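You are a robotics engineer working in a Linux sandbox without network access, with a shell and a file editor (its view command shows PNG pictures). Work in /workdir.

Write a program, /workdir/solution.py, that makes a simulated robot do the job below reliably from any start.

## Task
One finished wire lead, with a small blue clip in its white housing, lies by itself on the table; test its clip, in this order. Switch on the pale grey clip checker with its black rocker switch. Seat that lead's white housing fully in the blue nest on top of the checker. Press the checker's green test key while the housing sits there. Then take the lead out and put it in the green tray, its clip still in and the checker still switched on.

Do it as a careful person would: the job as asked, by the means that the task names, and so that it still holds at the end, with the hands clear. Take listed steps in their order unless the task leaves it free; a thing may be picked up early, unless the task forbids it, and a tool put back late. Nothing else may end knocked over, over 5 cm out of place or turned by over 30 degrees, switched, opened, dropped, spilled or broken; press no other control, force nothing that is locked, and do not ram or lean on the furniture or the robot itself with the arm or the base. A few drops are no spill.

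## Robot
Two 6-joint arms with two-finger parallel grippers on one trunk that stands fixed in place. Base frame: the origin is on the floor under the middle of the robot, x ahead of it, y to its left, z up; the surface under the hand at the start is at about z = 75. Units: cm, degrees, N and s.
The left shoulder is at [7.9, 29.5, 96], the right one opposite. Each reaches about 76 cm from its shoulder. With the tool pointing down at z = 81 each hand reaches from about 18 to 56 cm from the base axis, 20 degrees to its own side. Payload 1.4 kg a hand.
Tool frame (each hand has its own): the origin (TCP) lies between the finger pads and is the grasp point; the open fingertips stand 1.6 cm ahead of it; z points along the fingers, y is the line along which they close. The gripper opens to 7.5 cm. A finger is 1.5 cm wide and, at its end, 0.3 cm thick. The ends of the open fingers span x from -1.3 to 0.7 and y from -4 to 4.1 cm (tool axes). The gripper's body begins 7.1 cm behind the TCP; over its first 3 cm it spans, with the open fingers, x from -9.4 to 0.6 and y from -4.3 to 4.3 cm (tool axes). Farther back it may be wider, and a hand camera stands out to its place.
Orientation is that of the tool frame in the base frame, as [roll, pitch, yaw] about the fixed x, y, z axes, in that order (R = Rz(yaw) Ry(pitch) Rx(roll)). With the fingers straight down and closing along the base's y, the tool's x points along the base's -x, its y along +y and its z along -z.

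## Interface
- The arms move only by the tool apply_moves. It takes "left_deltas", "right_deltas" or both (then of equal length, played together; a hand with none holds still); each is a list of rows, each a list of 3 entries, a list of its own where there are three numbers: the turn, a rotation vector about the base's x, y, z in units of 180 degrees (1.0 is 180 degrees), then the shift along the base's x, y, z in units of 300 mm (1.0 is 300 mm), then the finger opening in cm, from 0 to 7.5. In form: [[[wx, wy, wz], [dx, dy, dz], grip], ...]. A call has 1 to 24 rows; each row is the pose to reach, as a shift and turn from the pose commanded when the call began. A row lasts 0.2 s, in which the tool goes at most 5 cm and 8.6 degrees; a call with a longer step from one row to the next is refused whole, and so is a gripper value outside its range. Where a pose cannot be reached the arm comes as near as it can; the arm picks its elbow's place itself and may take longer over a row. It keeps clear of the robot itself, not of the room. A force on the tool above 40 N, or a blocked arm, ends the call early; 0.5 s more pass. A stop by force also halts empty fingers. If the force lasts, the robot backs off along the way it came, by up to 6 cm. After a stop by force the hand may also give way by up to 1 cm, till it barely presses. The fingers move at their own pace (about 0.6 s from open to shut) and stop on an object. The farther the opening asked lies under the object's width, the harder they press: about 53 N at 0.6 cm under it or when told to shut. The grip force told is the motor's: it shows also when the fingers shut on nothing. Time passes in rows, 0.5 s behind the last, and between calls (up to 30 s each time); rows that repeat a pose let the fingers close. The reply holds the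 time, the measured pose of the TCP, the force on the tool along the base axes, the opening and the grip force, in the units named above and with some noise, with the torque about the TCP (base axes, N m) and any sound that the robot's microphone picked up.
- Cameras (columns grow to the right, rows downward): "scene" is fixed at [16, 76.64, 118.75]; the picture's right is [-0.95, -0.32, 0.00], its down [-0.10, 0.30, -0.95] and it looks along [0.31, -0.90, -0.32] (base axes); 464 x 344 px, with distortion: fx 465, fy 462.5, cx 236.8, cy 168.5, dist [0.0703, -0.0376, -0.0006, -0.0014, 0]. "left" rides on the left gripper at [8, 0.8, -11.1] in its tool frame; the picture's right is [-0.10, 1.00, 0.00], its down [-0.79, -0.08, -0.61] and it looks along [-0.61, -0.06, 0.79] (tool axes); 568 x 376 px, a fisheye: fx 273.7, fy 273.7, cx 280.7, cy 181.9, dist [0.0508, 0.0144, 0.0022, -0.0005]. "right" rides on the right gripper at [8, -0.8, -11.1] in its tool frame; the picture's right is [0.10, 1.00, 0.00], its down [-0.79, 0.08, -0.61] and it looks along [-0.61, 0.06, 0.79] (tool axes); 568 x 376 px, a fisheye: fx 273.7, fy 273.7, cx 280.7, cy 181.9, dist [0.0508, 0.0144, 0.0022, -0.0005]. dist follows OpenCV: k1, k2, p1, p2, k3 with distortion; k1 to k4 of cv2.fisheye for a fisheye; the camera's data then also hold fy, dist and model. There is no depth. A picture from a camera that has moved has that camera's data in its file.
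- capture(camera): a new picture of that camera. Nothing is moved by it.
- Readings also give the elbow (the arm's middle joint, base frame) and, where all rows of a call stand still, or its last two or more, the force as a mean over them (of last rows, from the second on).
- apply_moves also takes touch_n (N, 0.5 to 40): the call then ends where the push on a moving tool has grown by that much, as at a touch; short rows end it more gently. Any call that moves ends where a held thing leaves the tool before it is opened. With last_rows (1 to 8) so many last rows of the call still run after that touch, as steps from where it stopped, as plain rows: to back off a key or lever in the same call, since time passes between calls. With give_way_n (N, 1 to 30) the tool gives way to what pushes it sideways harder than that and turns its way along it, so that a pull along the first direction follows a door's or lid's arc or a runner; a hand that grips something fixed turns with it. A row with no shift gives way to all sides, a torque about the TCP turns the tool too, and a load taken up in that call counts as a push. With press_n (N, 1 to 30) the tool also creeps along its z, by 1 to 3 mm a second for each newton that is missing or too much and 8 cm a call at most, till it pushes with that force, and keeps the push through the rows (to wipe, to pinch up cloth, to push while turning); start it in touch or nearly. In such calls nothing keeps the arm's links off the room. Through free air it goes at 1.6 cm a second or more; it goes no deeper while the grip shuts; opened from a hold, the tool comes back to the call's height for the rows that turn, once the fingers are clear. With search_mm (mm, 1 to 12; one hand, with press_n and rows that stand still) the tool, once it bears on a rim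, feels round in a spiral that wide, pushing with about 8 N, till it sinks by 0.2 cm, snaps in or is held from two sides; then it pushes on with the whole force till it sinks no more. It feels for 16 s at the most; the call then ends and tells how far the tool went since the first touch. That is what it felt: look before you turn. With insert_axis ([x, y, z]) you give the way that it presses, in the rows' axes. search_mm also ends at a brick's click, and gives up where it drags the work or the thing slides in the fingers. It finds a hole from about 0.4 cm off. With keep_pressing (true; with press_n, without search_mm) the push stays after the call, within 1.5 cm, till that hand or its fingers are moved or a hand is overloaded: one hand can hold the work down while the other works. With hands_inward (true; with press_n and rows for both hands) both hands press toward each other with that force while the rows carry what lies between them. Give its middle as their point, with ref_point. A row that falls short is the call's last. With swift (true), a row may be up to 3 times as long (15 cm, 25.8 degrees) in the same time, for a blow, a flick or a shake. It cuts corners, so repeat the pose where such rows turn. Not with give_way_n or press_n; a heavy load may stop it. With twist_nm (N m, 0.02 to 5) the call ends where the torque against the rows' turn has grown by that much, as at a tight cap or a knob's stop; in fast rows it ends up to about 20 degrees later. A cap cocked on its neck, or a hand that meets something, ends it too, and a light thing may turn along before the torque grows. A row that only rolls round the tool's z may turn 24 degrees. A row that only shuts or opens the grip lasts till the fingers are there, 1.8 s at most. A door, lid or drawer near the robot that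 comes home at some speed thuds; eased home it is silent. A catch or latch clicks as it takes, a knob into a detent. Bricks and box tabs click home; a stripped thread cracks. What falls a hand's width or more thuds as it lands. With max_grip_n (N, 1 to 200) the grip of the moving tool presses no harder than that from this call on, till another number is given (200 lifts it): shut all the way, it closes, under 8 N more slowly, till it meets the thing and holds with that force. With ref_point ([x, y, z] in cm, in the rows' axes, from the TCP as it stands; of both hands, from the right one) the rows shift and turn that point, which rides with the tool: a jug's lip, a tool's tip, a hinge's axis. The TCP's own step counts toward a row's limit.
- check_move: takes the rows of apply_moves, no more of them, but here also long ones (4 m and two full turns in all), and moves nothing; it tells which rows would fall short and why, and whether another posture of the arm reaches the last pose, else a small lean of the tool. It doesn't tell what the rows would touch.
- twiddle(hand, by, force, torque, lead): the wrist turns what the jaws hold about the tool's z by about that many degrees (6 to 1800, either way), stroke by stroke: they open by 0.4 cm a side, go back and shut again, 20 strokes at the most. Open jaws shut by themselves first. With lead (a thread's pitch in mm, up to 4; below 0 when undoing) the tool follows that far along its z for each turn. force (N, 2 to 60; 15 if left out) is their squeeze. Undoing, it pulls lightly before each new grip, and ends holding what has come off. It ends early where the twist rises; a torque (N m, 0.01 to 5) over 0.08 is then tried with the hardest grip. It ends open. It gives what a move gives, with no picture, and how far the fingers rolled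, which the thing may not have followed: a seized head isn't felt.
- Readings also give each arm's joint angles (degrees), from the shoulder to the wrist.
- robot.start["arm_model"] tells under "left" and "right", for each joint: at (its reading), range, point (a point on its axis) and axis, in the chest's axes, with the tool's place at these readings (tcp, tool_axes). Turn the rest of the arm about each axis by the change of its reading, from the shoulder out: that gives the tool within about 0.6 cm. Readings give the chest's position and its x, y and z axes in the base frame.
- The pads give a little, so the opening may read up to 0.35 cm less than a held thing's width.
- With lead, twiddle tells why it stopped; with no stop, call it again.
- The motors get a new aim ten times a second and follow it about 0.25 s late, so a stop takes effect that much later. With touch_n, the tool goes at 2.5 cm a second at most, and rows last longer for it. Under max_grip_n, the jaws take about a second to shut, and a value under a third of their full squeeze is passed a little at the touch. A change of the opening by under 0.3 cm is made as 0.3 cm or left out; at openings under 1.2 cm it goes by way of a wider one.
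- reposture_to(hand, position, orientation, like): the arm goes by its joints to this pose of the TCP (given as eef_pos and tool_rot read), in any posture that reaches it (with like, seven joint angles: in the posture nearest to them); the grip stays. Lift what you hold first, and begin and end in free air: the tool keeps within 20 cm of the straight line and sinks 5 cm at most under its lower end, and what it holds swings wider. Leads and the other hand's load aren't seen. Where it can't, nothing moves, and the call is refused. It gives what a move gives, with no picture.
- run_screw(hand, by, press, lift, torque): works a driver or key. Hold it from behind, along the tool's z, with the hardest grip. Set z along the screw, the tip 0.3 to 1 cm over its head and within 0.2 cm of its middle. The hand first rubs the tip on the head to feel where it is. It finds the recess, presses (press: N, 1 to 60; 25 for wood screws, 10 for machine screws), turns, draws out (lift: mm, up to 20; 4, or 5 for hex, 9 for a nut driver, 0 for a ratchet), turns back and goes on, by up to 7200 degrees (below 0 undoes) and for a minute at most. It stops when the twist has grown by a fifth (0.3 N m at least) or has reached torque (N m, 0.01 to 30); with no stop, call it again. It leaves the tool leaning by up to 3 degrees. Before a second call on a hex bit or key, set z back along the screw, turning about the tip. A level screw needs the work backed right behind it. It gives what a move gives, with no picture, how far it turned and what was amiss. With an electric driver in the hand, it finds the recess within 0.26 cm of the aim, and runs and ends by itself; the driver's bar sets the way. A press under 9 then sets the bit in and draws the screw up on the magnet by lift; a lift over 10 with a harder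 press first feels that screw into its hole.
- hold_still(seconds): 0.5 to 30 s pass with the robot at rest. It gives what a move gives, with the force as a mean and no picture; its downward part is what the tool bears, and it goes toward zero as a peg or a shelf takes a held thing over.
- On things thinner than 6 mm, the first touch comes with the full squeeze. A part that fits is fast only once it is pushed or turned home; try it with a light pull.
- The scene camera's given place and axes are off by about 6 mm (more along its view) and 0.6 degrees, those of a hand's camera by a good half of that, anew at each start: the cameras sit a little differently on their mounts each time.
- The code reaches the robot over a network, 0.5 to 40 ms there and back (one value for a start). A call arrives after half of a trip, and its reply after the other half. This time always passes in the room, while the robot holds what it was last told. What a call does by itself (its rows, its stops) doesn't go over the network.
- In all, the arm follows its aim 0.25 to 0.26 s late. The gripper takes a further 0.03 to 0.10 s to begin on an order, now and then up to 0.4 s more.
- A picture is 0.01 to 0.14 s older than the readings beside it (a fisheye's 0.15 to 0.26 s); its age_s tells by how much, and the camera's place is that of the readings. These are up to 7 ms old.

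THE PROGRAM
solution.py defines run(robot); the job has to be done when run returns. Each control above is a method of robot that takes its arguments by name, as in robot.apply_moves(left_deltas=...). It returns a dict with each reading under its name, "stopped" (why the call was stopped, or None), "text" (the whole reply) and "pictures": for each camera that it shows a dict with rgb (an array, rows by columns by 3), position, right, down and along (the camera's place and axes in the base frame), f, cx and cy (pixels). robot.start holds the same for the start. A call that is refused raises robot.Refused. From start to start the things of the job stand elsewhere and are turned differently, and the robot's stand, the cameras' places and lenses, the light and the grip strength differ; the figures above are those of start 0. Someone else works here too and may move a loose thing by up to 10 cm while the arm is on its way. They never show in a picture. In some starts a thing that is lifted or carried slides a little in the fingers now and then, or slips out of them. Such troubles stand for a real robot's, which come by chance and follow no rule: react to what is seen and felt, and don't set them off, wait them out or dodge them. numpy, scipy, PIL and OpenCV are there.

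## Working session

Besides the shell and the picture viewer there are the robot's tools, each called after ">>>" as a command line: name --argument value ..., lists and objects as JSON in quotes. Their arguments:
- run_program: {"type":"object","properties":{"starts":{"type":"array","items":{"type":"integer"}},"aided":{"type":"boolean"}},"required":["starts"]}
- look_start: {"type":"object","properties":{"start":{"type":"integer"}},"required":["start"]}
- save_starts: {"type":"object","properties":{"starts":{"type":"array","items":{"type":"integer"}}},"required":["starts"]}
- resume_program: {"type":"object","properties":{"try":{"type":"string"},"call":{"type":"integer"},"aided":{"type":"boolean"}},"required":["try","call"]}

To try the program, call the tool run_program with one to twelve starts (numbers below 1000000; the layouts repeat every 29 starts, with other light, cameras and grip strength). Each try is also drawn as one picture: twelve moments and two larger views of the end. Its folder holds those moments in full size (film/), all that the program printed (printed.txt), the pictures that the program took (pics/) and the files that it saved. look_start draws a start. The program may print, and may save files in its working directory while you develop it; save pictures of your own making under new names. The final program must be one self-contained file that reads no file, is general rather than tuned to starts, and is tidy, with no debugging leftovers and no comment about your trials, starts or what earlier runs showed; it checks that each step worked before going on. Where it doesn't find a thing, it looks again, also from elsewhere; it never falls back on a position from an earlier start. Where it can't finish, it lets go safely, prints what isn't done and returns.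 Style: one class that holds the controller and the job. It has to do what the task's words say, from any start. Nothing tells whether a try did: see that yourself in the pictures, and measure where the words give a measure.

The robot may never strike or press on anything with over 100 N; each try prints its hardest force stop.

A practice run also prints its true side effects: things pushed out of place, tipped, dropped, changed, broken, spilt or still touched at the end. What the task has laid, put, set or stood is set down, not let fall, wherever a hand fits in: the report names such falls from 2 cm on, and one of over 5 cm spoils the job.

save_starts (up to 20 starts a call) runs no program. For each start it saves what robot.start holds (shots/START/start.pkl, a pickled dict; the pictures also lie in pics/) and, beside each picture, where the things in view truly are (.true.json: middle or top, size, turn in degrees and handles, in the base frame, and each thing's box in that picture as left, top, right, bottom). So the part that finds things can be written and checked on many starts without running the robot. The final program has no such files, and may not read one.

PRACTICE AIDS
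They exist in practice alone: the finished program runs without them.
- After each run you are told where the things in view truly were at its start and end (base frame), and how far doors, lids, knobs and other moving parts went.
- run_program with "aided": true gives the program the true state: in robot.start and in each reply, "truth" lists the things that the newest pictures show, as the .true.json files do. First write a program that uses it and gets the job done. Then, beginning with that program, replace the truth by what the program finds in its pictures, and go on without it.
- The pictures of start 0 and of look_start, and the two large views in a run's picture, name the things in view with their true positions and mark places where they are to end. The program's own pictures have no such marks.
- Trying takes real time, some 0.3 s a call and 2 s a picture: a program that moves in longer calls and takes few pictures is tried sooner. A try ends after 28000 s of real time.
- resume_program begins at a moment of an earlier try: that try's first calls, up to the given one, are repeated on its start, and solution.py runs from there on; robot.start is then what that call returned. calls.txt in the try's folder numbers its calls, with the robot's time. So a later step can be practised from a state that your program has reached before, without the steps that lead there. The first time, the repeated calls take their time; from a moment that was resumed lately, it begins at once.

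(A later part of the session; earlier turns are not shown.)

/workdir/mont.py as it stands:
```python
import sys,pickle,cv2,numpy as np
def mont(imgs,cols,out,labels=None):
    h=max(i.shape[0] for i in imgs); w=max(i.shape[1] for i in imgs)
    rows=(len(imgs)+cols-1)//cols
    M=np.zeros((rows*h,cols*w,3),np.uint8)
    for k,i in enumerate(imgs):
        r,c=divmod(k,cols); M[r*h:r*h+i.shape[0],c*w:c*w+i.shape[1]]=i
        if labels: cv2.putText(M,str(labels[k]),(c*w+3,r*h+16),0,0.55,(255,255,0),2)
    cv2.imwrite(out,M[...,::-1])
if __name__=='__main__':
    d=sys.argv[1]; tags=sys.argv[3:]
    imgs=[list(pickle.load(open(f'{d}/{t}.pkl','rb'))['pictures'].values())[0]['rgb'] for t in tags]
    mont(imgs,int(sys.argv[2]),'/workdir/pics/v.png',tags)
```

```bash
cd /workdir && cmp solution.py dev/final_b.py && echo same; for d in runs/031_* runs/030_*; do if [ -s $d/printed.txt ]; then echo "$d: $(head -c 400 $d/printed.txt)"; fi; done; echo checked; python3 lastpics.py 031; cat lastpics.py; cat rawpics.py; ls runs/031_start914862 runs/031_start914862/pics | head -80; tail -45 runs/031_start914862/calls.txt | cut -c1-110
```

```text
same
checked
"""lastpics.py RUNNO [starts]: the last captured picture of each try, cut round the green tray"""
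import sys,glob,cv2,numpy as np
from mont import mont
imgs=[]
for d in sorted(glob.glob(f'/workdir/runs/{sys.argv[1]}_*'),key=lambda s:int(s.split('start')[-1])):
    if sys.argv[2:] and d.split('start')[-1] not in sys.argv[2:]: continue
    im=cv2.imread(sorted(glob.glob(d+'/pics/*.png'))[-1]); f=np.log(im.astype(np.float32)+8)
    m=((f[...,1]-f[...,2])>0.12).astype(np.uint8); m=cv2.morphologyEx(m,cv2.MORPH_OPEN,np.ones((5,5)))
    n,lab,st,cen=cv2.connectedComponentsWithStats(m); k=1+st[1:,4].argmax(); x,y,w,h=st[k,:4]; c=(x+w/2,y+h/2); z=380/(max(w,h)+24)
    o=cv2.warpAffine(im,np.array([[z,0,190-c[0]*z],[0,z,190-c[1]*z]]),(380,380),flags=cv2.INTER_CUBIC)
    o=(o*(235/np.percentile(o,99.8))).clip(0,255).astype(np.uint8); s=d.split('start')[-1]
    cv2.putText(o,f'{s} L{int(s)%29}',(3,16),0,0.55,(0,255,255),2); imgs.append(o[...,::-1])
mont(imgs,4,'/workdir/pics/p.png')
"""rawpics.py RUNDIR cols calls..."""
import sys,glob,cv2,re
from mont import mont
d=sys.argv[1]; caps=[int(l.split()[0]) for l in open(d+'/calls.txt') if 'capture' in l]; files=sorted(glob.glob(d+'/pics/*.png'))[3:]
imgs=[]
for c in sys.argv[3:]:
    f=files[caps.index(int(c))]; im=cv2.imread(f)[...,::-1].copy(); cv2.putText(im,c+' '+f[-13:],(3,16),0,0.55,(255,255,0),2); imgs.append(im)
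mont(imgs,int(sys.argv[2]),'/workdir/pics/v.png')
runs/031_start914862:
calls.txt
film
film.png
pics
printed.txt
solution.py

runs/031_start914862/pics:
000_left.json
000_left.png
000_right.json
000_right.png
000_scene.json
000_scene.png
004_left.json
004_left.png
007_left.json
007_left.png
011_left.json
011_left.png
015_left.json
015_left.png
019_left.json
019_left.png
023_left.json
023_left.png
026_left.json
026_left.png
028_left.json
028_left.png
034_right.json
034_right.png
038_right.json
038_right.png
042_right.json
042_right.png
046_right.json
046_right.png
050_right.json
050_right.png
053_right.json
053_right.png
056_right.json
056_right.png
063_right.json
063_right.png
066_right.json
066_right.png
069_right.json
069_right.png
072_right.json
072_right.png
075_right.json
075_right.png
087_left.json
087_left.png
089_left.json
089_left.png
100_left.json
100_left.png
102_left.json
102_left.png
113_left.json
113_left.png
117_left.json
117_left.png
125_left.json
125_left.png
128_left.json
128_left.png
130_left.json
130_left.png
137_left.json
137_left.png
139_left.json
139_left.png
141_left.json
141_left.png
149_left.json
79 171.6 s apply_moves
80 171.6 s capture
81 172.8 s apply_moves
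82 173.5 s apply_moves
83 174.2 s apply_moves
84 176.9 s apply_moves
85 179.9 s apply_moves
86 182.2 s apply_moves
87 183.5 s apply_moves
88 185.8 s apply_moves
89 188.7 s apply_moves
90 188.8 s capture
91 190.2 s apply_moves
92 192.1 s apply_moves
93 192.1 s capture
94 193.3 s apply_moves
95 194.0 s apply_moves
96 194.8 s apply_moves
97 196.9 s apply_moves
98 198.2 s apply_moves
99 200.5 s apply_moves
100 200.5 s capture
101 203.4 s apply_moves
102 204.7 s apply_moves
103 204.7 s capture
104 206.5 s apply_moves
105 206.5 s capture
106 207.9 s apply_moves
107 208.8 s apply_moves
108 210.1 s apply_moves
109 212.2 s apply_moves
110 214.4 s apply_moves
111 214.4 s capture
112 218.4 s apply_moves
113 218.4 s capture
114 222.1 s apply_moves
115 222.1 s capture
116 223.9 s apply_moves
117 226.6 s apply_moves
118 227.3 s apply_moves
119 228.6 s apply_moves
120 230.7 s apply_moves
121 233.9 s apply_moves
122 233.9 s capture
123 238.1 s apply_moves
```

View /workdir/pics/p.png

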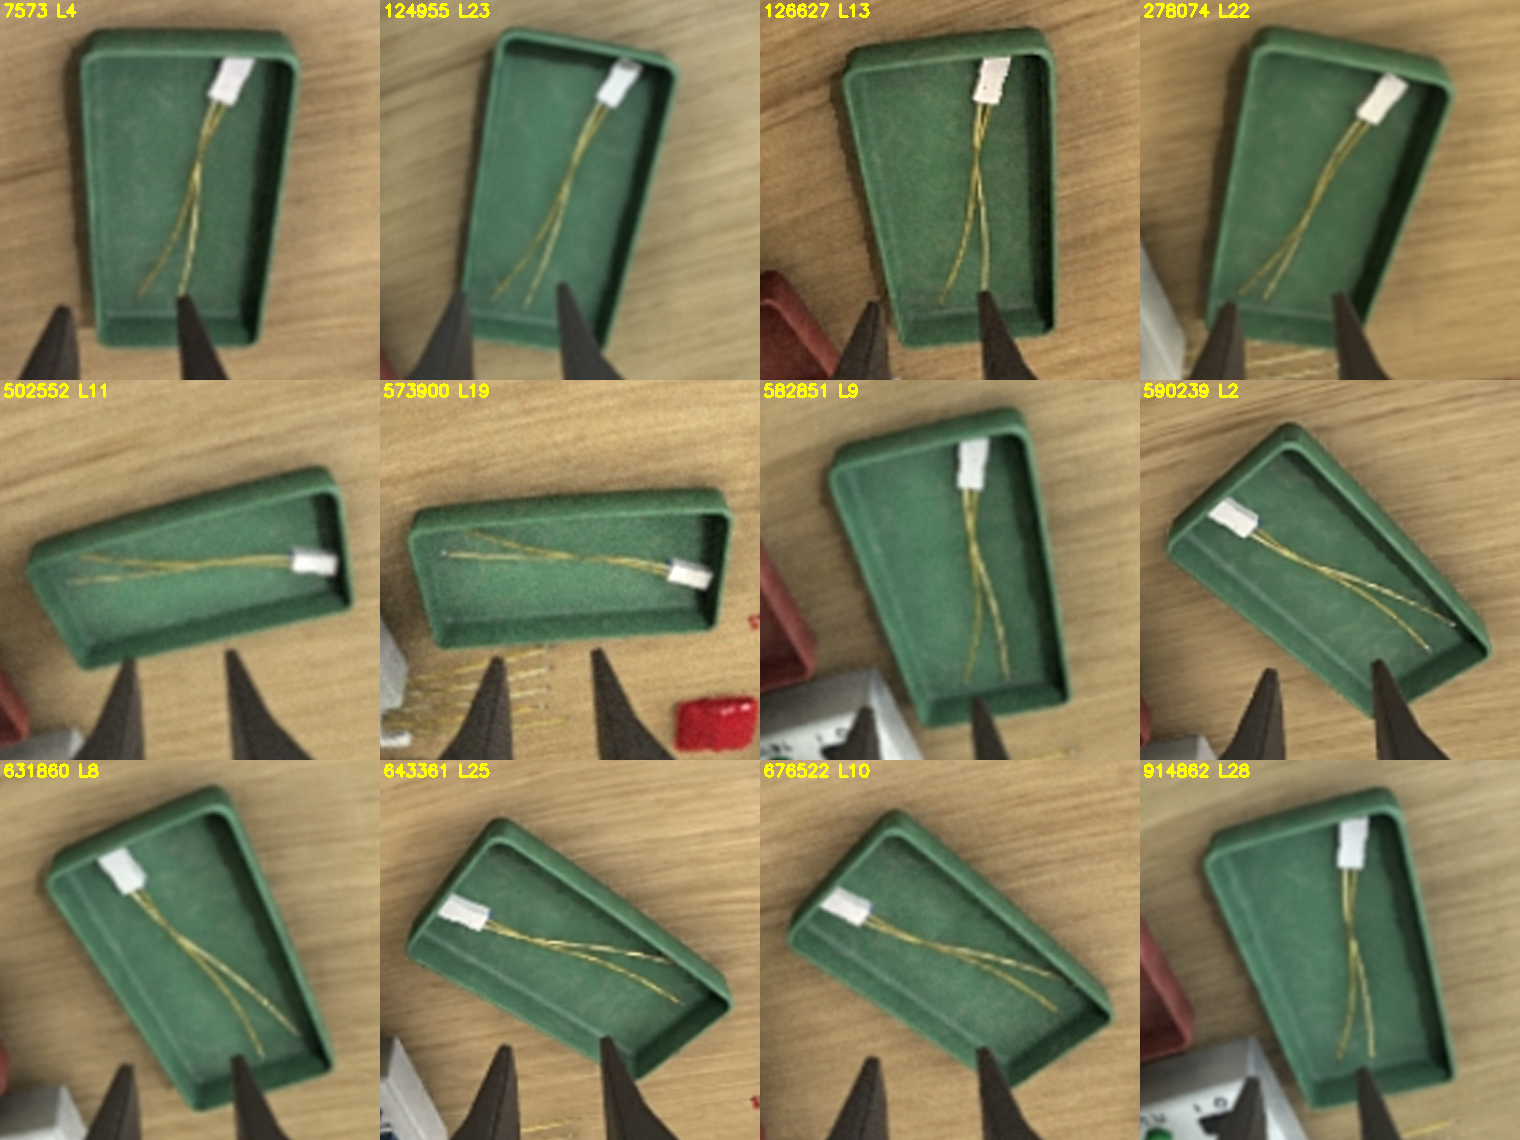

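```bash
cd /workdir && cat > endcheck.py <<'EOF'
"""endcheck.py RUNNO...: the housing in the fingers just before it is laid down"""
import sys,glob,cv2,numpy as np
from mont import mont
imgs=[]
for r in sys.argv[1:]:
  for d in sorted(glob.glob(f'/workdir/runs/{r}_*'),key=lambda s:int(s.split('start')[-1])):
    f=sorted(glob.glob(d+'/pics/*.png'))[-2]; im=cv2.imread(f)
    cx=292 if 'right' in f else 270
    o=cv2.resize(im[150:270,281-60:281+60],(250,250),interpolation=cv2.INTER_CUBIC)
    o=(o*(240/np.percentile(o,99.8))).clip(0,255).astype(np.uint8)
    cv2.putText(o,d.split('start')[-1]+' '+f[-9:-4],(3,16),0,0.5,(0,255,255),2); imgs.append(o[...,::-1])
mont(imgs,6,'/workdir/pics/e.png')
EOF
python3 endcheck.py 030 031; ls runs/031_start914862/film; head -c 600 runs/031_start914862/pics/130_left.json
```

```text
00_0s.png
01_17s.png
02_33s.png
03_56s.png
04_78s.png
05_97s.png
06_119s.png
07_133s.png
08_159s.png
09_190s.png
10_212s.png
11_238s.png
{"position": [46.75, 0.59, 83.87], "right": [0.062, 0.9896, 0.1299], "down": [-0.1586, -0.1188, 0.9801], "along": [0.9854, -0.0815, 0.1496], "f": 273.7, "cx": 280.7, "cy": 181.9, "fy": 273.7, "dist": [0.0508, 0.0144, 0.0022, -0.0005], "model": "fisheye", "age_s": 0.18}
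```

View /workdir/pics/e.png

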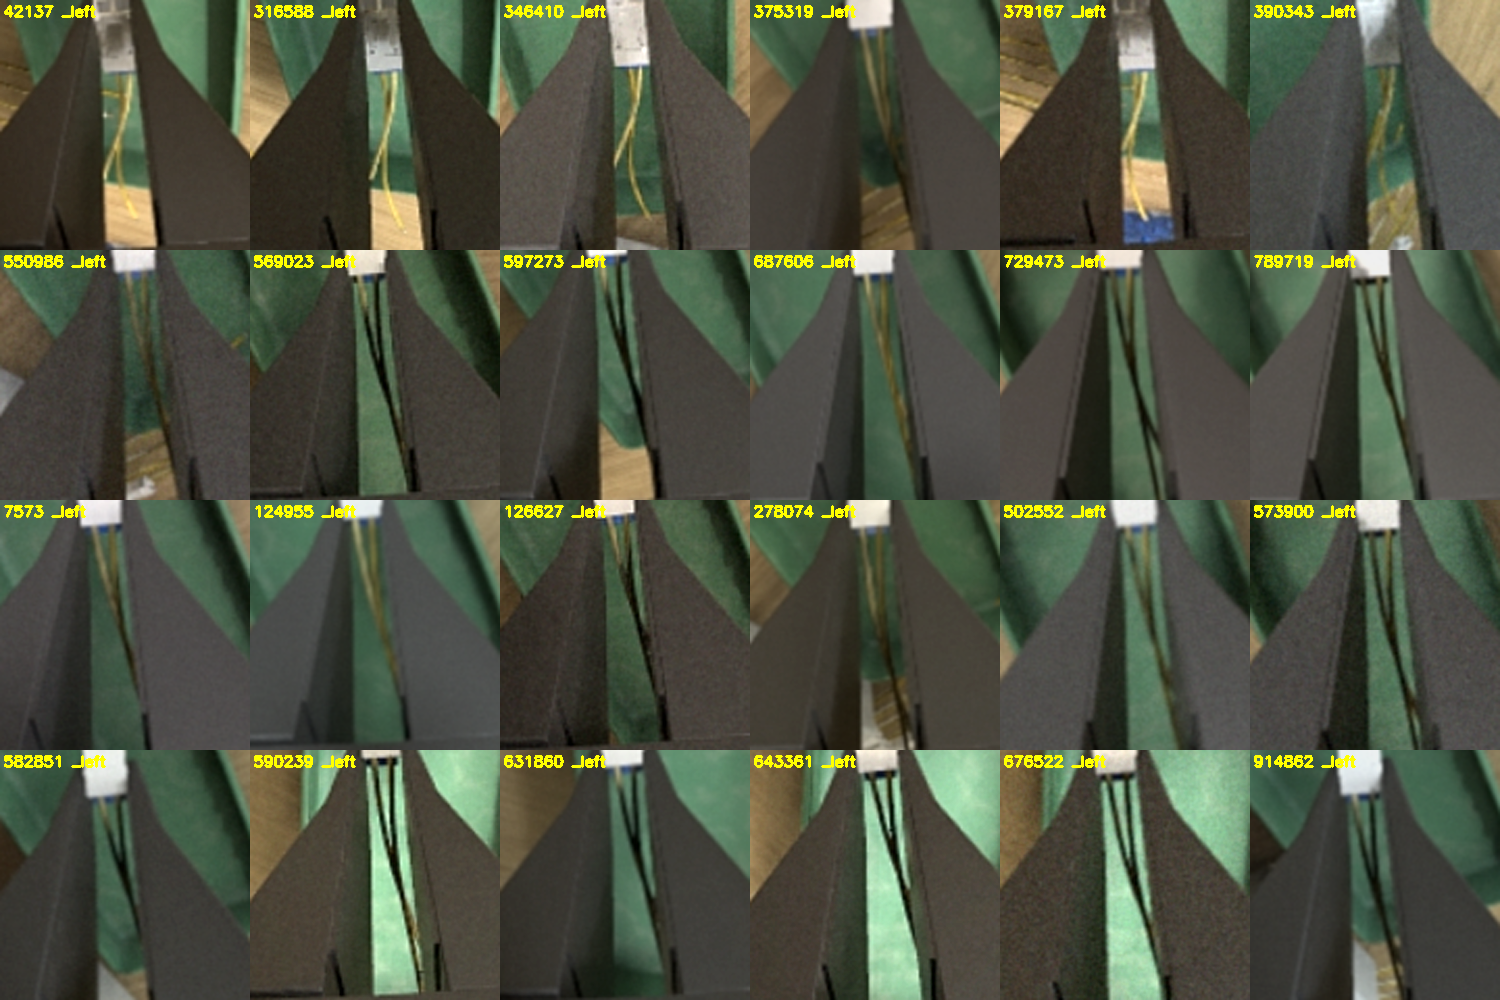

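View /workdir/runs/031_start914862/film.png

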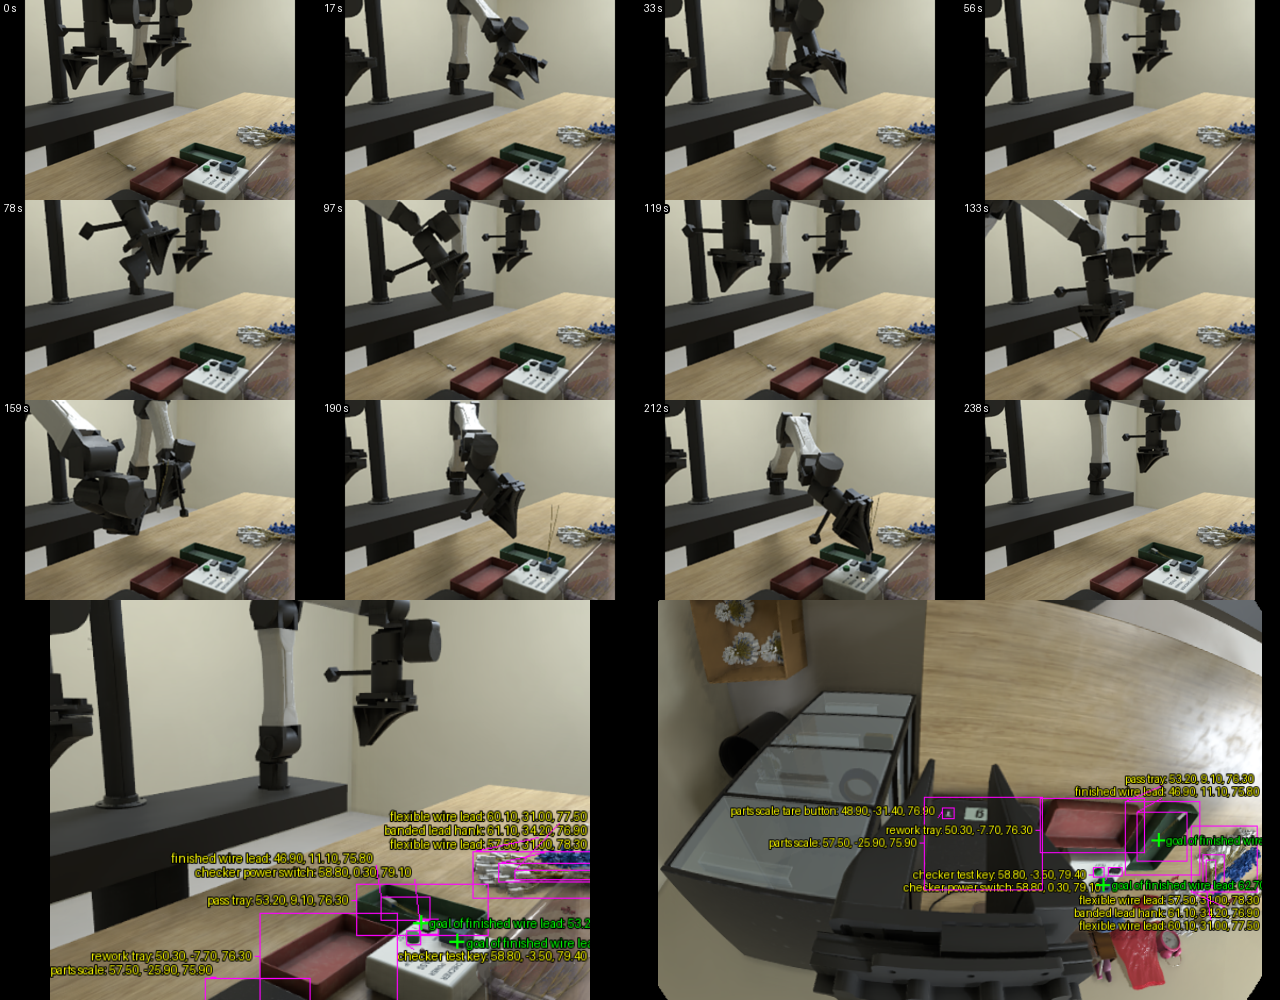

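>>> run_program --starts '[316590,580006,783041,435104,899230,145108,261343,966599,68008,351514]'

```text
start 316590: the program ran to its end; ended at 346 s after 171 calls; force stops 0; side effects: none; picture: runs/032_start316590/film.png
truly, at the start (base frame, cm): checker power switch middle [63.8, 5.3, 79.1], turned to -12.0 degrees (shut -12.0, open 12.0); finished wire lead middle [44.2, -3.0, 75.4], turned -90.0 degrees; checker nest top [67.7, 4.7, 79.4], turned -90.0 degrees; checker test key middle [63.8, 1.5, 79.4], slid to -0.0 (shut 0.0, open 0.3); pass tray middle [55.9, 19.9, 76.3], turned 132.0 degrees; flexible wire lead middle [62.5, 35.9, 78.3], turned 122.0 degrees; rework tray middle [55.3, -2.7, 76.3], turned -90.0 degrees; parts scale tare button middle [53.9, -26.4, 76.9], slid to -0.0 (shut 0.0, open 0.2); banded lead hank middle [66.1, 39.2, 76.9], turned -90.0 degrees; flexible wire lead middle [65.1, 36.0, 77.5], turned 135.0 degrees; flexible wire lead middle [59.1, 48.6, 75.4], turned 80.0 degrees; clip checker middle [66.5, 1.5, 77.8], turned -90.0 degrees; parts scale middle [62.5, -20.9, 75.9], turned -90.0 degrees
truly, at the end (base frame, cm): checker power switch middle [63.8, 5.3, 79.1], turned to 12.0 degrees (shut -12.0, open 12.0); finished wire lead middle [52.9, 25.8, 75.8], turned -159.0 degrees; checker nest top [67.7, 4.7, 79.4], turned -90.0 degrees; checker test key middle [63.8, 1.5, 79.4], slid to -0.0 (shut 0.0, open 0.3); pass tray middle [55.8, 20.0, 76.3], turned 132.0 degrees; parts scale tare button middle [53.9, -26.4, 76.9], slid to -0.0 (shut 0.0, open 0.2); flexible wire lead middle [62.5, 35.9, 78.3], turned 122.0 degrees; banded lead hank middle [66.1, 39.2, 76.9], turned -90.0 degrees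; parts scale middle [62.5, -20.9, 75.9], turned -90.0 degrees; flexible wire lead middle [59.1, 48.6, 75.4], turned 80.0 degrees; flexible wire lead middle [65.1, 36.0, 77.5], turned 135.0 degrees; rework tray middle [55.3, -2.7, 76.3], turned -90.0 degrees
truly, parts that move: checker power switch turns from -12 (shut) to 12 (open) degrees: -12 at the start, -12 to 12 on the way, 12 at the end; checker test key slides from 0 (shut) to 3 (open) mm: -0 at the start, -0 to 3 on the way, -0 at the end; parts scale tare button slides from 0 (shut) to 2 (open) mm: -0 at the start, -0 to -0 on the way, -0 at the end
Trouble: the sightings of the checker disagree

start 580006: the program ran to its end; ended at 244 s after 120 calls; force stops 0; side effects: none; picture: runs/032_start580006/film.png
truly, at the start (base frame, cm): checker power switch middle [58.8, 0.3, 79.1], turned to -12.0 degrees (shut -12.0, open 12.0); finished wire lead middle [39.2, -8.0, 75.4], turned -90.0 degrees; checker nest top [62.7, -0.3, 79.4], turned -90.0 degrees; checker test key middle [58.8, -3.5, 79.4], slid to -0.0 (shut 0.0, open 0.3); pass tray middle [38.1, 11.1, 76.3], turned 103.0 degrees; rework tray middle [50.3, -7.7, 76.3], turned -90.0 degrees; parts scale tare button middle [48.9, -31.4, 76.9], slid to -0.0 (shut 0.0, open 0.2); parts scale middle [57.5, -25.9, 75.9], turned -90.0 degrees; clip checker middle [61.5, -3.5, 77.8], turned -90.0 degrees; flexible wire lead middle [57.5, 31.0, 78.3], turned 122.0 degrees; flexible wire lead middle [60.1, 31.0, 77.5], turned 135.0 degrees; banded lead hank middle [61.1, 34.2, 76.9], turned -90.0 degrees; flexible wire lead middle [67.8, -1.2, 75.4], turned -178.0 degrees
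truly, at the end (base frame, cm): checker power switch middle [58.8, 0.3, 79.1], turned to 12.0 degrees (shut -12.0, open 12.0); finished wire lead middle [37.9, 17.9, 75.8], turned 173.0 degrees; checker nest top [62.7, -0.3, 79.4], turned -90.0 degrees; checker test key middle [58.8, -3.5, 79.4], slid to -0.0 (shut 0.0, open 0.3); pass tray middle [38.0, 11.2, 76.3], turned 103.0 degrees; parts scale tare button middle [48.9, -31.4, 76.9], slid to -0.0 (shut 0.0, open 0.2); flexible wire lead middle [57.5, 31.0, 78.3], turned 122.0 degrees; banded lead hank middle [61.1, 34.2, 76.9], turned -90.0 degrees; flexible wire lead middle [54.1, 43.6, 75.4], turned 80.0 degrees; parts scale middle [57.5, -25.9, 75.9], turned -90.0 degrees; flexible wire lead middle [60.1, 31.0, 77.5], turned 135.0 degrees; rework tray middle [50.3, -7.7, 76.3], turned -90.0 degrees; retainer clip middle [58.8, 47.4, 76.0], turned 62.0 degrees; retainer clip middle [58.3, 48.7, 76.2], turned -78.0 degrees; retainer clip middle [57.5, 50.4, 76.2], turned 101.0 degrees; retainer clip middle [58.9, 51.9, 77.1], turned 23.0 degrees
truly, parts that move: checker power switch turns from -12 (shut) to 12 (open) degrees: -12 at the start, -12 to 12 on the way, 12 at the end; checker test key slides from 0 (shut) to 3 (open) mm: -0 at the start, -0 to 3 on the way, -0 at the end; parts scale tare button slides from 0 (shut) to 2 (open) mm: -0 at the start, -0 to -0 on the way, -0 at the end

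start 783041: the program ran to its end; ended at 239 s after 124 calls; force stops 0; side effects: none; picture: runs/032_start783041/film.png
truly, at the start (base frame, cm): checker power switch middle [58.8, 0.3, 79.1], turned to -12.0 degrees (shut -12.0, open 12.0); finished wire lead middle [39.2, -8.0, 75.4], turned -90.0 degrees; checker nest top [62.7, -0.3, 79.4], turned -90.0 degrees; checker test key middle [58.8, -3.5, 79.4], slid to -0.0 (shut 0.0, open 0.3); pass tray middle [48.4, 12.8, 76.3], turned 1.0 degrees; rework tray middle [50.3, -7.7, 76.3], turned -90.0 degrees; parts scale tare button middle [48.9, -31.4, 76.9], slid to -0.0 (shut 0.0, open 0.2); parts scale middle [57.5, -25.9, 75.9], turned -90.0 degrees; clip checker middle [61.5, -3.5, 77.8], turned -90.0 degrees; flexible wire lead middle [57.5, 31.0, 78.3], turned 122.0 degrees; flexible wire lead middle [60.1, 31.0, 77.5], turned 135.0 degrees; banded lead hank middle [61.1, 34.2, 76.9], turned -90.0 degrees
truly, at the end (base frame, cm): checker power switch middle [58.8, 0.3, 79.1], turned to 12.0 degrees (shut -12.0, open 12.0); finished wire lead middle [41.7, 14.5, 75.9], turned -109.0 degrees; checker nest top [62.7, -0.3, 79.4], turned -90.0 degrees; checker test key middle [58.8, -3.5, 79.4], slid to -0.0 (shut 0.0, open 0.3); pass tray middle [48.1, 12.8, 76.3], turned 1.0 degrees; parts scale tare button middle [48.9, -31.4, 76.9], slid to -0.0 (shut 0.0, open 0.2); flexible wire lead middle [57.5, 31.0, 78.3], turned 122.0 degrees; banded lead hank middle [61.1, 34.2, 76.9], turned -90.0 degrees; flexible wire lead middle [54.1, 43.6, 75.4], turned 80.0 degrees; parts scale middle [57.5, -25.9, 75.9], turned -90.0 degrees; flexible wire lead middle [60.1, 31.0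, 77.5], turned 135.0 degrees; rework tray middle [50.3, -7.7, 76.3], turned -90.0 degrees; retainer clip middle [57.4, 48.2, 75.2], turned 170.0 degrees; retainer clip middle [58.8, 47.4, 76.0], turned 62.0 degrees; retainer clip middle [58.3, 48.7, 76.2], turned -78.0 degrees; retainer clip middle [57.5, 50.4, 76.2], turned 101.0 degrees
truly, parts that move: checker power switch turns from -12 (shut) to 12 (open) degrees: -12 at the start, -12 to 12 on the way, 12 at the end; checker test key slides from 0 (shut) to 3 (open) mm: -0 at the start, -0 to 3 on the way, -0 at the end; parts scale tare button slides from 0 (shut) to 2 (open) mm: -0 at the start, -0 to -0 on the way, -0 at the end

start 435104: the program ran to its end; ended at 246 s after 123 calls; force stops 0; side effects: none; picture: runs/032_start435104/film.png
truly, at the start (base frame, cm): checker power switch middle [53.8, 0.3, 79.1], turned to -12.0 degrees (shut -12.0, open 12.0); finished wire lead middle [34.2, -8.0, 75.4], turned -90.0 degrees; checker nest top [57.7, -0.3, 79.4], turned -90.0 degrees; checker test key middle [53.8, -3.5, 79.4], slid to -0.0 (shut 0.0, open 0.3); pass tray middle [49.7, 15.4, 76.3], turned -127.0 degrees; rework tray middle [45.3, -7.7, 76.3], turned -90.0 degrees; parts scale tare button middle [43.9, -31.4, 76.9], slid to -0.0 (shut 0.0, open 0.2); flexible wire lead middle [52.5, 31.0, 78.3], turned 122.0 degrees; clip checker middle [56.5, -3.5, 77.8], turned -90.0 degrees; parts scale middle [52.5, -25.9, 75.9], turned -90.0 degrees; flexible wire lead middle [55.1, 31.0, 77.5], turned 135.0 degrees; banded lead hank middle [56.1, 34.2, 76.9], turned -90.0 degrees; flexible wire lead middle [62.8, -1.2, 75.4], turned -178.0 degrees; flexible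 wire lead middle [64.1, -1.8, 75.4], turned 179.0 degrees; flexible wire lead middle [65.4, -2.4, 75.4], turned 177.0 degrees; flexible wire lead middle [49.1, 43.7, 75.4], turned 80.0 degrees
truly, at the end (base frame, cm): checker power switch middle [53.8, 0.3, 79.1], turned to 12.0 degrees (shut -12.0, open 12.0); finished wire lead middle [52.3, 21.4, 75.8], turned 151.0 degrees; checker nest top [57.7, -0.3, 79.4], turned -90.0 degrees; checker test key middle [53.8, -3.5, 79.4], slid to -0.0 (shut 0.0, open 0.3); pass tray middle [49.7, 15.4, 76.3], turned -127.0 degrees; parts scale tare button middle [43.9, -31.4, 76.9], slid to -0.0 (shut 0.0, open 0.2); flexible wire lead middle [52.5, 31.0, 78.3], turned 122.0 degrees; banded lead hank middle [56.1, 34.2, 76.9], turned -90.0 degrees; flexible wire lead middle [49.1, 43.7, 75.4], turned 80.0 degrees; parts scale middle [52.5, -25.9, 75.9], turned -90.0 degrees; flexible wire lead middle [55.1, 31.0, 77.5], turned 135.0 degrees; rework tray middle [45.3, -7.7, 76.3], turned -90.0 degrees; retainer clip middle [52.4, 48.2, 75.2], turned 170.0 degrees; retainer clip middle [53.8, 47.4, 76.0], turned 62.0 degrees; retainer clip middle [53.3, 48.7, 76.2], turned -78.0 degrees; retainer clip middle [54.3, 47.8, 76.4], turned -26.0 degrees
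truly, parts that move: checker power switch turns from -12 (shut) to 12 (open) degrees: -12 at the start, -12 to 12 on the way, 12 at the end; checker test key slides from 0 (shut) to 3 (open) mm: -0 at the start, -0 to 3 on the way, -0 at the end; parts scale tare button slides from 0 (shut) to 2 (open) mm: -0 at the start, -0 to -0 on the way, -0 at the end

start 899230: the program ran to its end; ended at 290 s after 153 calls; force stops 0; side effects: none; picture: runs/032_start899230/film.png
truly, at the start (base frame, cm): checker power switch middle [63.8, 0.3, 79.1], turned to -12.0 degrees (shut -12.0, open 12.0); finished wire lead middle [44.2, -8.0, 75.4], turned -90.0 degrees; checker nest top [67.7, -0.3, 79.4], turned -90.0 degrees; checker test key middle [63.8, -3.5, 79.4], slid to -0.0 (shut 0.0, open 0.3); pass tray middle [53.8, 16.5, 76.3], turned 39.0 degrees; rework tray middle [55.3, -7.7, 76.3], turned -90.0 degrees; parts scale tare button middle [53.9, -31.4, 76.9], slid to -0.0 (shut 0.0, open 0.2); parts scale middle [62.5, -25.9, 75.9], turned -90.0 degrees; clip checker middle [66.5, -3.5, 77.8], turned -90.0 degrees
truly, at the end (base frame, cm): checker power switch middle [63.8, 0.3, 79.1], turned to 12.0 degrees (shut -12.0, open 12.0); finished wire lead middle [57.4, 21.9, 75.9], turned 137.0 degrees; checker nest top [67.7, -0.3, 79.4], turned -90.0 degrees; checker test key middle [63.8, -3.5, 79.4], slid to -0.0 (shut 0.0, open 0.3); pass tray middle [53.8, 16.5, 76.3], turned 39.0 degrees; parts scale tare button middle [53.9, -31.4, 76.9], slid to -0.0 (shut 0.0, open 0.2); flexible wire lead middle [62.5, 30.9, 78.3], turned 122.0 degrees; banded lead hank middle [66.1, 34.2, 76.9], turned -90.0 degrees; flexible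 wire lead middle [59.1, 43.6, 75.4], turned 80.0 degrees; parts scale middle [62.5, -25.9, 75.9], turned -90.0 degrees; flexible wire lead middle [65.1, 31.0, 77.5], turned 135.0 degrees; rework tray middle [55.3, -7.7, 76.3], turned -90.0 degrees; retainer clip middle [62.4, 48.2, 75.2], turned 170.0 degrees; retainer clip middle [63.8, 47.3, 76.0], turned 62.0 degrees; retainer clip middle [63.3, 48.7, 76.2], turned -78.0 degrees; retainer clip middle [62.5, 50.4, 76.2], turned 101.0 degrees
truly, parts that move: checker power switch turns from -12 (shut) to 12 (open) degrees: -12 at the start, -12 to 12 on the way, 12 at the end; checker test key slides from 0 (shut) to 3 (open) mm: -0 at the start, -0 to 3 on the way, -0 at the end; parts scale tare button slides from 0 (shut) to 2 (open) mm: -0 at the start, -0 to -0 on the way, -0 at the end
Trouble: the sightings of the checker disagree

start 145108: the program ran to its end; ended at 286 s after 142 calls; force stops 0; side effects: none; picture: runs/032_start145108/film.png
truly, at the start (base frame, cm): checker power switch middle [58.8, -4.7, 79.1], turned to -12.0 degrees (shut -12.0, open 12.0); finished wire lead middle [39.2, -13.0, 75.4], turned -90.0 degrees; checker nest top [62.7, -5.3, 79.4], turned -90.0 degrees; checker test key middle [58.8, -8.5, 79.4], slid to -0.0 (shut 0.0, open 0.3); pass tray middle [63.5, 7.2, 76.4], turned -167.0 degrees; rework tray middle [50.3, -12.7, 76.3], turned -90.0 degrees; parts scale tare button middle [48.9, -36.4, 76.9], slid to -0.0 (shut 0.0, open 0.2); parts scale middle [57.5, -30.9, 75.9], turned -90.0 degrees; clip checker middle [61.5, -8.5, 77.8], turned -90.0 degrees; flexible wire lead middle [57.5, 26.0, 78.3], turned 122.0 degrees;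 flexible wire lead middle [60.1, 26.0, 77.5], turned 135.0 degrees; banded lead hank middle [61.1, 29.2, 76.9], turned -90.0 degrees
truly, at the end (base frame, cm): checker power switch middle [58.8, -4.7, 79.1], turned to 12.0 degrees (shut -12.0, open 12.0); finished wire lead middle [57.4, 7.2, 76.0], turned 103.0 degrees; checker nest top [62.7, -5.3, 79.4], turned -90.0 degrees; checker test key middle [58.8, -8.5, 79.4], slid to -0.0 (shut 0.0, open 0.3); pass tray middle [63.4, 7.3, 76.4], turned -168.0 degrees; parts scale tare button middle [48.9, -36.4, 76.9], slid to -0.0 (shut 0.0, open 0.2); flexible wire lead middle [54.1, 38.6, 75.4], turned 80.0 degrees; flexible wire lead middle [57.5, 26.0, 78.3], turned 122.0 degrees; banded lead hank middle [61.1, 29.2, 76.9], turned -90.0 degrees; parts scale middle [57.5, -30.9, 75.9], turned -90.0 degrees; rework tray middle [50.3, -12.7, 76.3], turned -90.0 degrees; flexible wire lead middle [60.1, 26.0, 77.5], turned 135.0 degrees; retainer clip middle [57.4, 43.2, 75.2], turned 170.0 degrees; retainer clip middle [57.5, 45.4, 76.2], turned 101.0 degrees; retainer clip middle [58.3, 43.7, 76.2], turned -78.0 degrees; retainer clip middle [58.8, 42.4, 76.0], turned 62.0 degrees
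truly, parts that move: checker power switch turns from -12 (shut) to 12 (open) degrees: -12 at the start, -12 to 12 on the way, 12 at the end; checker test key slides from 0 (shut) to 3 (open) mm: -0 at the start, -0 to 3 on the way, -0 at the end; parts scale tare button slides from 0 (shut) to 2 (open) mm: -0 at the start, -0 to -0 on the way, -0 at the end

start 261343: the program ran to its end; ended at 318 s after 161 calls; force stops 0; side effects: none; picture: runs/032_start261343/film.png
truly, at the start (base frame, cm): checker power switch middle [63.8, 0.3, 79.1], turned to -12.0 degrees (shut -12.0, open 12.0); finished wire lead middle [44.2, -8.0, 75.4], turned -90.0 degrees; checker nest top [67.7, -0.3, 79.4], turned -90.0 degrees; checker test key middle [63.8, -3.5, 79.4], slid to -0.0 (shut 0.0, open 0.3); pass tray middle [59.3, 13.6, 76.3], turned -155.0 degrees; rework tray middle [55.3, -7.7, 76.3], turned -90.0 degrees; parts scale tare button middle [53.9, -31.4, 76.9], slid to -0.0 (shut 0.0, open 0.2); flexible wire lead middle [62.5, 30.9, 78.3], turned 122.0 degrees; parts scale middle [62.5, -25.9, 75.9], turned -90.0 degrees; flexible wire lead middle [65.1, 31.0, 77.5], turned 135.0 degrees; banded lead hank middle [66.1, 34.2, 76.9], turned -90.0 degrees
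truly, at the end (base frame, cm): checker power switch middle [63.8, 0.3, 79.1], turned to 12.0 degrees (shut -12.0, open 12.0); finished wire lead middle [52.9, 11.7, 76.1], turned 118.0 degrees; checker nest top [67.7, -0.3, 79.4], turned -90.0 degrees; checker test key middle [63.8, -3.5, 79.4], slid to -0.0 (shut 0.0, open 0.3); pass tray middle [58.9, 13.6, 76.3], turned -155.0 degrees; parts scale tare button middle [53.9, -31.4, 76.9], slid to -0.0 (shut 0.0, open 0.2); flexible wire lead middle [62.5, 30.9, 78.3], turned 122.0 degrees; flexible wire lead middle [59.1, 43.6, 75.4], turned 80.0 degrees; banded lead hank middle [66.1, 34.2, 76.9], turned -90.0 degrees; parts scale middle [62.5, -25.9, 75.9], turned -90.0 degrees; flexible wire lead middle [65.1, 31.0, 77.5], turned 135.0 degrees; rework tray middle [55.3, -7.7, 76.3], turned -90.0 degrees
truly, parts that move: checker power switch turns from -12 (shut) to 12 (open) degrees: -12 at the start, -12 to 12 on the way, 12 at the end; checker test key slides from 0 (shut) to 3 (open) mm: -0 at the start, -0 to 3 on the way, -0 at the end; parts scale tare button slides from 0 (shut) to 2 (open) mm: -0 at the start, -0 to -0 on the way, -0 at the end

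start 966599: the program ran to its end; ended at 321 s after 157 calls; force stops 0; side effects: none; picture: runs/032_start966599/film.png
truly, at the start (base frame, cm): checker power switch middle [58.8, 5.3, 79.1], turned to -12.0 degrees (shut -12.0, open 12.0); finished wire lead middle [39.2, -3.0, 75.4], turned -90.0 degrees; checker nest top [62.7, 4.7, 79.4], turned -90.0 degrees; checker test key middle [58.8, 1.5, 79.4], slid to -0.0 (shut 0.0, open 0.3); pass tray middle [63.0, 17.2, 76.4], turned 17.0 degrees; rework tray middle [50.3, -2.7, 76.3], turned -90.0 degrees; parts scale tare button middle [48.9, -26.4, 76.9], slid to -0.0 (shut 0.0, open 0.2); parts scale middle [57.5, -20.9, 75.9], turned -90.0 degrees; clip checker middle [61.5, 1.5, 77.8], turned -90.0 degrees; flexible wire lead middle [57.5, 36.0, 78.3], turned 122.0 degrees; flexible wire lead middle [60.1, 36.0, 77.5], turned 135.0 degrees; banded lead hank middle [61.1, 39.2, 76.9], turned -90.0 degrees; flexible wire lead middle [67.8, 3.8, 75.4], turned -178.0 degrees
truly, at the end (base frame, cm): checker power switch middle [58.8, 5.3, 79.1], turned to 12.0 degrees (shut -12.0, open 12.0); finished wire lead middle [56.6, 16.5, 76.0], turned 108.0 degrees; checker nest top [62.7, 4.7, 79.4], turned -90.0 degrees; checker test key middle [58.8, 1.5, 79.4], slid to -0.0 (shut 0.0, open 0.3); pass tray middle [62.8, 17.2, 76.4], turned 17.0 degrees; parts scale tare button middle [48.9, -26.4, 76.9], slid to -0.0 (shut 0.0, open 0.2); flexible wire lead middle [57.5, 36.0, 78.3], turned 122.0 degrees; banded lead hank middle [61.1, 39.2, 76.9], turned -90.0 degrees; flexible wire lead middle [60.1, 36.0, 77.5], turned 135.0 degrees; flexible wire lead middle [54.1, 48.6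, 75.4], turned 80.0 degrees; parts scale middle [57.5, -20.9, 75.9], turned -90.0 degrees; retainer clip middle [57.4, 53.2, 75.2], turned 170.0 degrees; retainer clip middle [58.8, 52.4, 76.0], turned 62.0 degrees; retainer clip middle [58.3, 53.7, 76.2], turned -78.0 degrees; rework tray middle [50.3, -2.7, 76.3], turned -90.0 degrees; retainer clip middle [58.9, 52.2, 75.4], turned -26.0 degrees
truly, parts that move: checker power switch turns from -12 (shut) to 12 (open) degrees: -12 at the start, -12 to 12 on the way, 12 at the end; checker test key slides from 0 (shut) to 3 (open) mm: -0 at the start, -0 to 3 on the way, -0 at the end; parts scale tare button slides from 0 (shut) to 2 (open) mm: -0 at the start, -0 to -0 on the way, -0 at the end

start 68008: the program ran to its end; ended at 322 s after 162 calls; force stops 0; side effects: none; picture: runs/032_start68008/film.png
truly, at the start (base frame, cm): checker power switch middle [63.8, -4.7, 79.1], turned to -12.0 degrees (shut -12.0, open 12.0); finished wire lead middle [44.2, -13.0, 75.4], turned -90.0 degrees; checker nest top [67.7, -5.3, 79.4], turned -90.0 degrees; checker test key middle [63.8, -8.5, 79.4], slid to -0.0 (shut 0.0, open 0.3); pass tray middle [67.6, 10.5, 76.4], turned -66.0 degrees; rework tray middle [55.3, -12.7, 76.3], turned -90.0 degrees; parts scale tare button middle [53.9, -36.4, 76.9], slid to -0.0 (shut 0.0, open 0.2); flexible wire lead middle [62.5, 25.9, 78.3], turned 122.0 degrees; parts scale middle [62.5, -30.9, 75.9], turned -90.0 degrees; clip checker middle [66.5, -8.5, 77.8], turned -90.0 degrees; banded lead hank middle [66.1, 29.2, 76.9], turned -90.0 degrees; flexible wire lead middle [65.1, 26.0, 77.5], turned 135.0 degrees
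truly, at the end (base frame, cm): checker power switch middle [63.8, -4.7, 79.1], turned to 12.0 degrees (shut -12.0, open 12.0); finished wire lead middle [65.8, 16.3, 76.1], turned 22.0 degrees; checker nest top [67.7, -5.3, 79.4], turned -90.0 degrees; checker test key middle [63.8, -8.5, 79.4], slid to -0.0 (shut 0.0, open 0.3); pass tray middle [67.7, 10.6, 76.4], turned -67.0 degrees; parts scale tare button middle [53.9, -36.4, 76.9], slid to -0.0 (shut 0.0, open 0.2); flexible wire lead middle [59.1, 38.6, 75.4], turned 80.0 degrees; rework tray middle [55.3, -12.7, 76.3], turned -90.0 degrees; flexible wire lead middle [62.5, 25.9, 78.3], turned 122.0 degrees; banded lead hank middle [66.1, 29.2, 76.9], turned -90.0 degrees; parts scale middle [62.5, -30.9, 75.9], turned -90.0 degrees; flexible wire lead middle [65.1, 26.0, 77.5], turned 135.0 degrees; retainer clip middle [62.4, 43.2, 75.2], turned 170.0 degrees; retainer clip middle [62.5, 45.4, 76.2], turned 101.0 degrees; retainer clip middle [63.3, 43.7, 76.2], turned -78.0 degrees; retainer clip middle [62.5, 45.0, 75.6], turned 127.0 degrees
truly, parts that move: checker power switch turns from -12 (shut) to 12 (open) degrees: -12 at the start, -12 to 12 on the way, 12 at the end; checker test key slides from 0 (shut) to 3 (open) mm: -0 at the start, -0 to 3 on the way, -0 at the end; parts scale tare button slides from 0 (shut) to 2 (open) mm: -0 at the start, -0 to -0 on the way, -0 at the end

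start 351514: the program ran to its end; ended at 313 s after 168 calls; force stops 0; side effects: none; picture: runs/032_start351514/film.png
truly, at the start (base frame, cm): checker power switch middle [63.8, 0.3, 79.1], turned to -12.0 degrees (shut -12.0, open 12.0); finished wire lead middle [44.2, -8.0, 75.4], turned -90.0 degrees; checker nest top [67.7, -0.3, 79.4], turned -90.0 degrees; checker test key middle [63.8, -3.5, 79.4], slid to -0.0 (shut 0.0, open 0.3); pass tray middle [56.6, 15.0, 76.3], turned 127.0 degrees; rework tray middle [55.3, -7.7, 76.3], turned -90.0 degrees; parts scale tare button middle [53.9, -31.4, 76.9], slid to -0.0 (shut 0.0, open 0.2); banded lead hank middle [66.1, 34.2, 76.9], turned -90.0 degrees
truly, at the end (base frame, cm): checker power switch middle [63.8, 0.3, 79.1], turned to 12.0 degrees (shut -12.0, open 12.0); finished wire lead middle [53.6, 20.8, 76.1], turned 34.0 degrees; checker nest top [67.7, -0.3, 79.4], turned -90.0 degrees; checker test key middle [63.8, -3.5, 79.4], slid to -0.0 (shut 0.0, open 0.3); pass tray middle [56.4, 15.1, 76.3], turned 127.0 degrees; parts scale tare button middle [53.9, -31.4, 76.9], slid to -0.0 (shut 0.0, open 0.2); flexible wire lead middle [62.5, 30.9, 78.3], turned 122.0 degrees; flexible wire lead middle [59.1, 43.6, 75.4], turned 80.0 degrees; banded lead hank middle [66.1, 34.2, 76.9], turned -90.0 degrees; parts scale middle [62.5, -25.9, 75.9], turned -90.0 degrees; rework tray middle [55.3, -7.7, 76.3], turned -90.0 degrees; flexible wire lead middle [65.1, 31.0, 77.5], turned 135.0 degrees
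truly, parts that move: checker power switch turns from -12 (shut) to 12 (open) degrees: -12 at the start, -12 to 12 on the way, 12 at the end; checker test key slides from 0 (shut) to 3 (open) mm: -0 at the start, -0 to 3 on the way, -0 at the end; parts scale tare button slides from 0 (shut) to 2 (open) mm: -0 at the start, -0 to -0 on the way, -0 at the end
```

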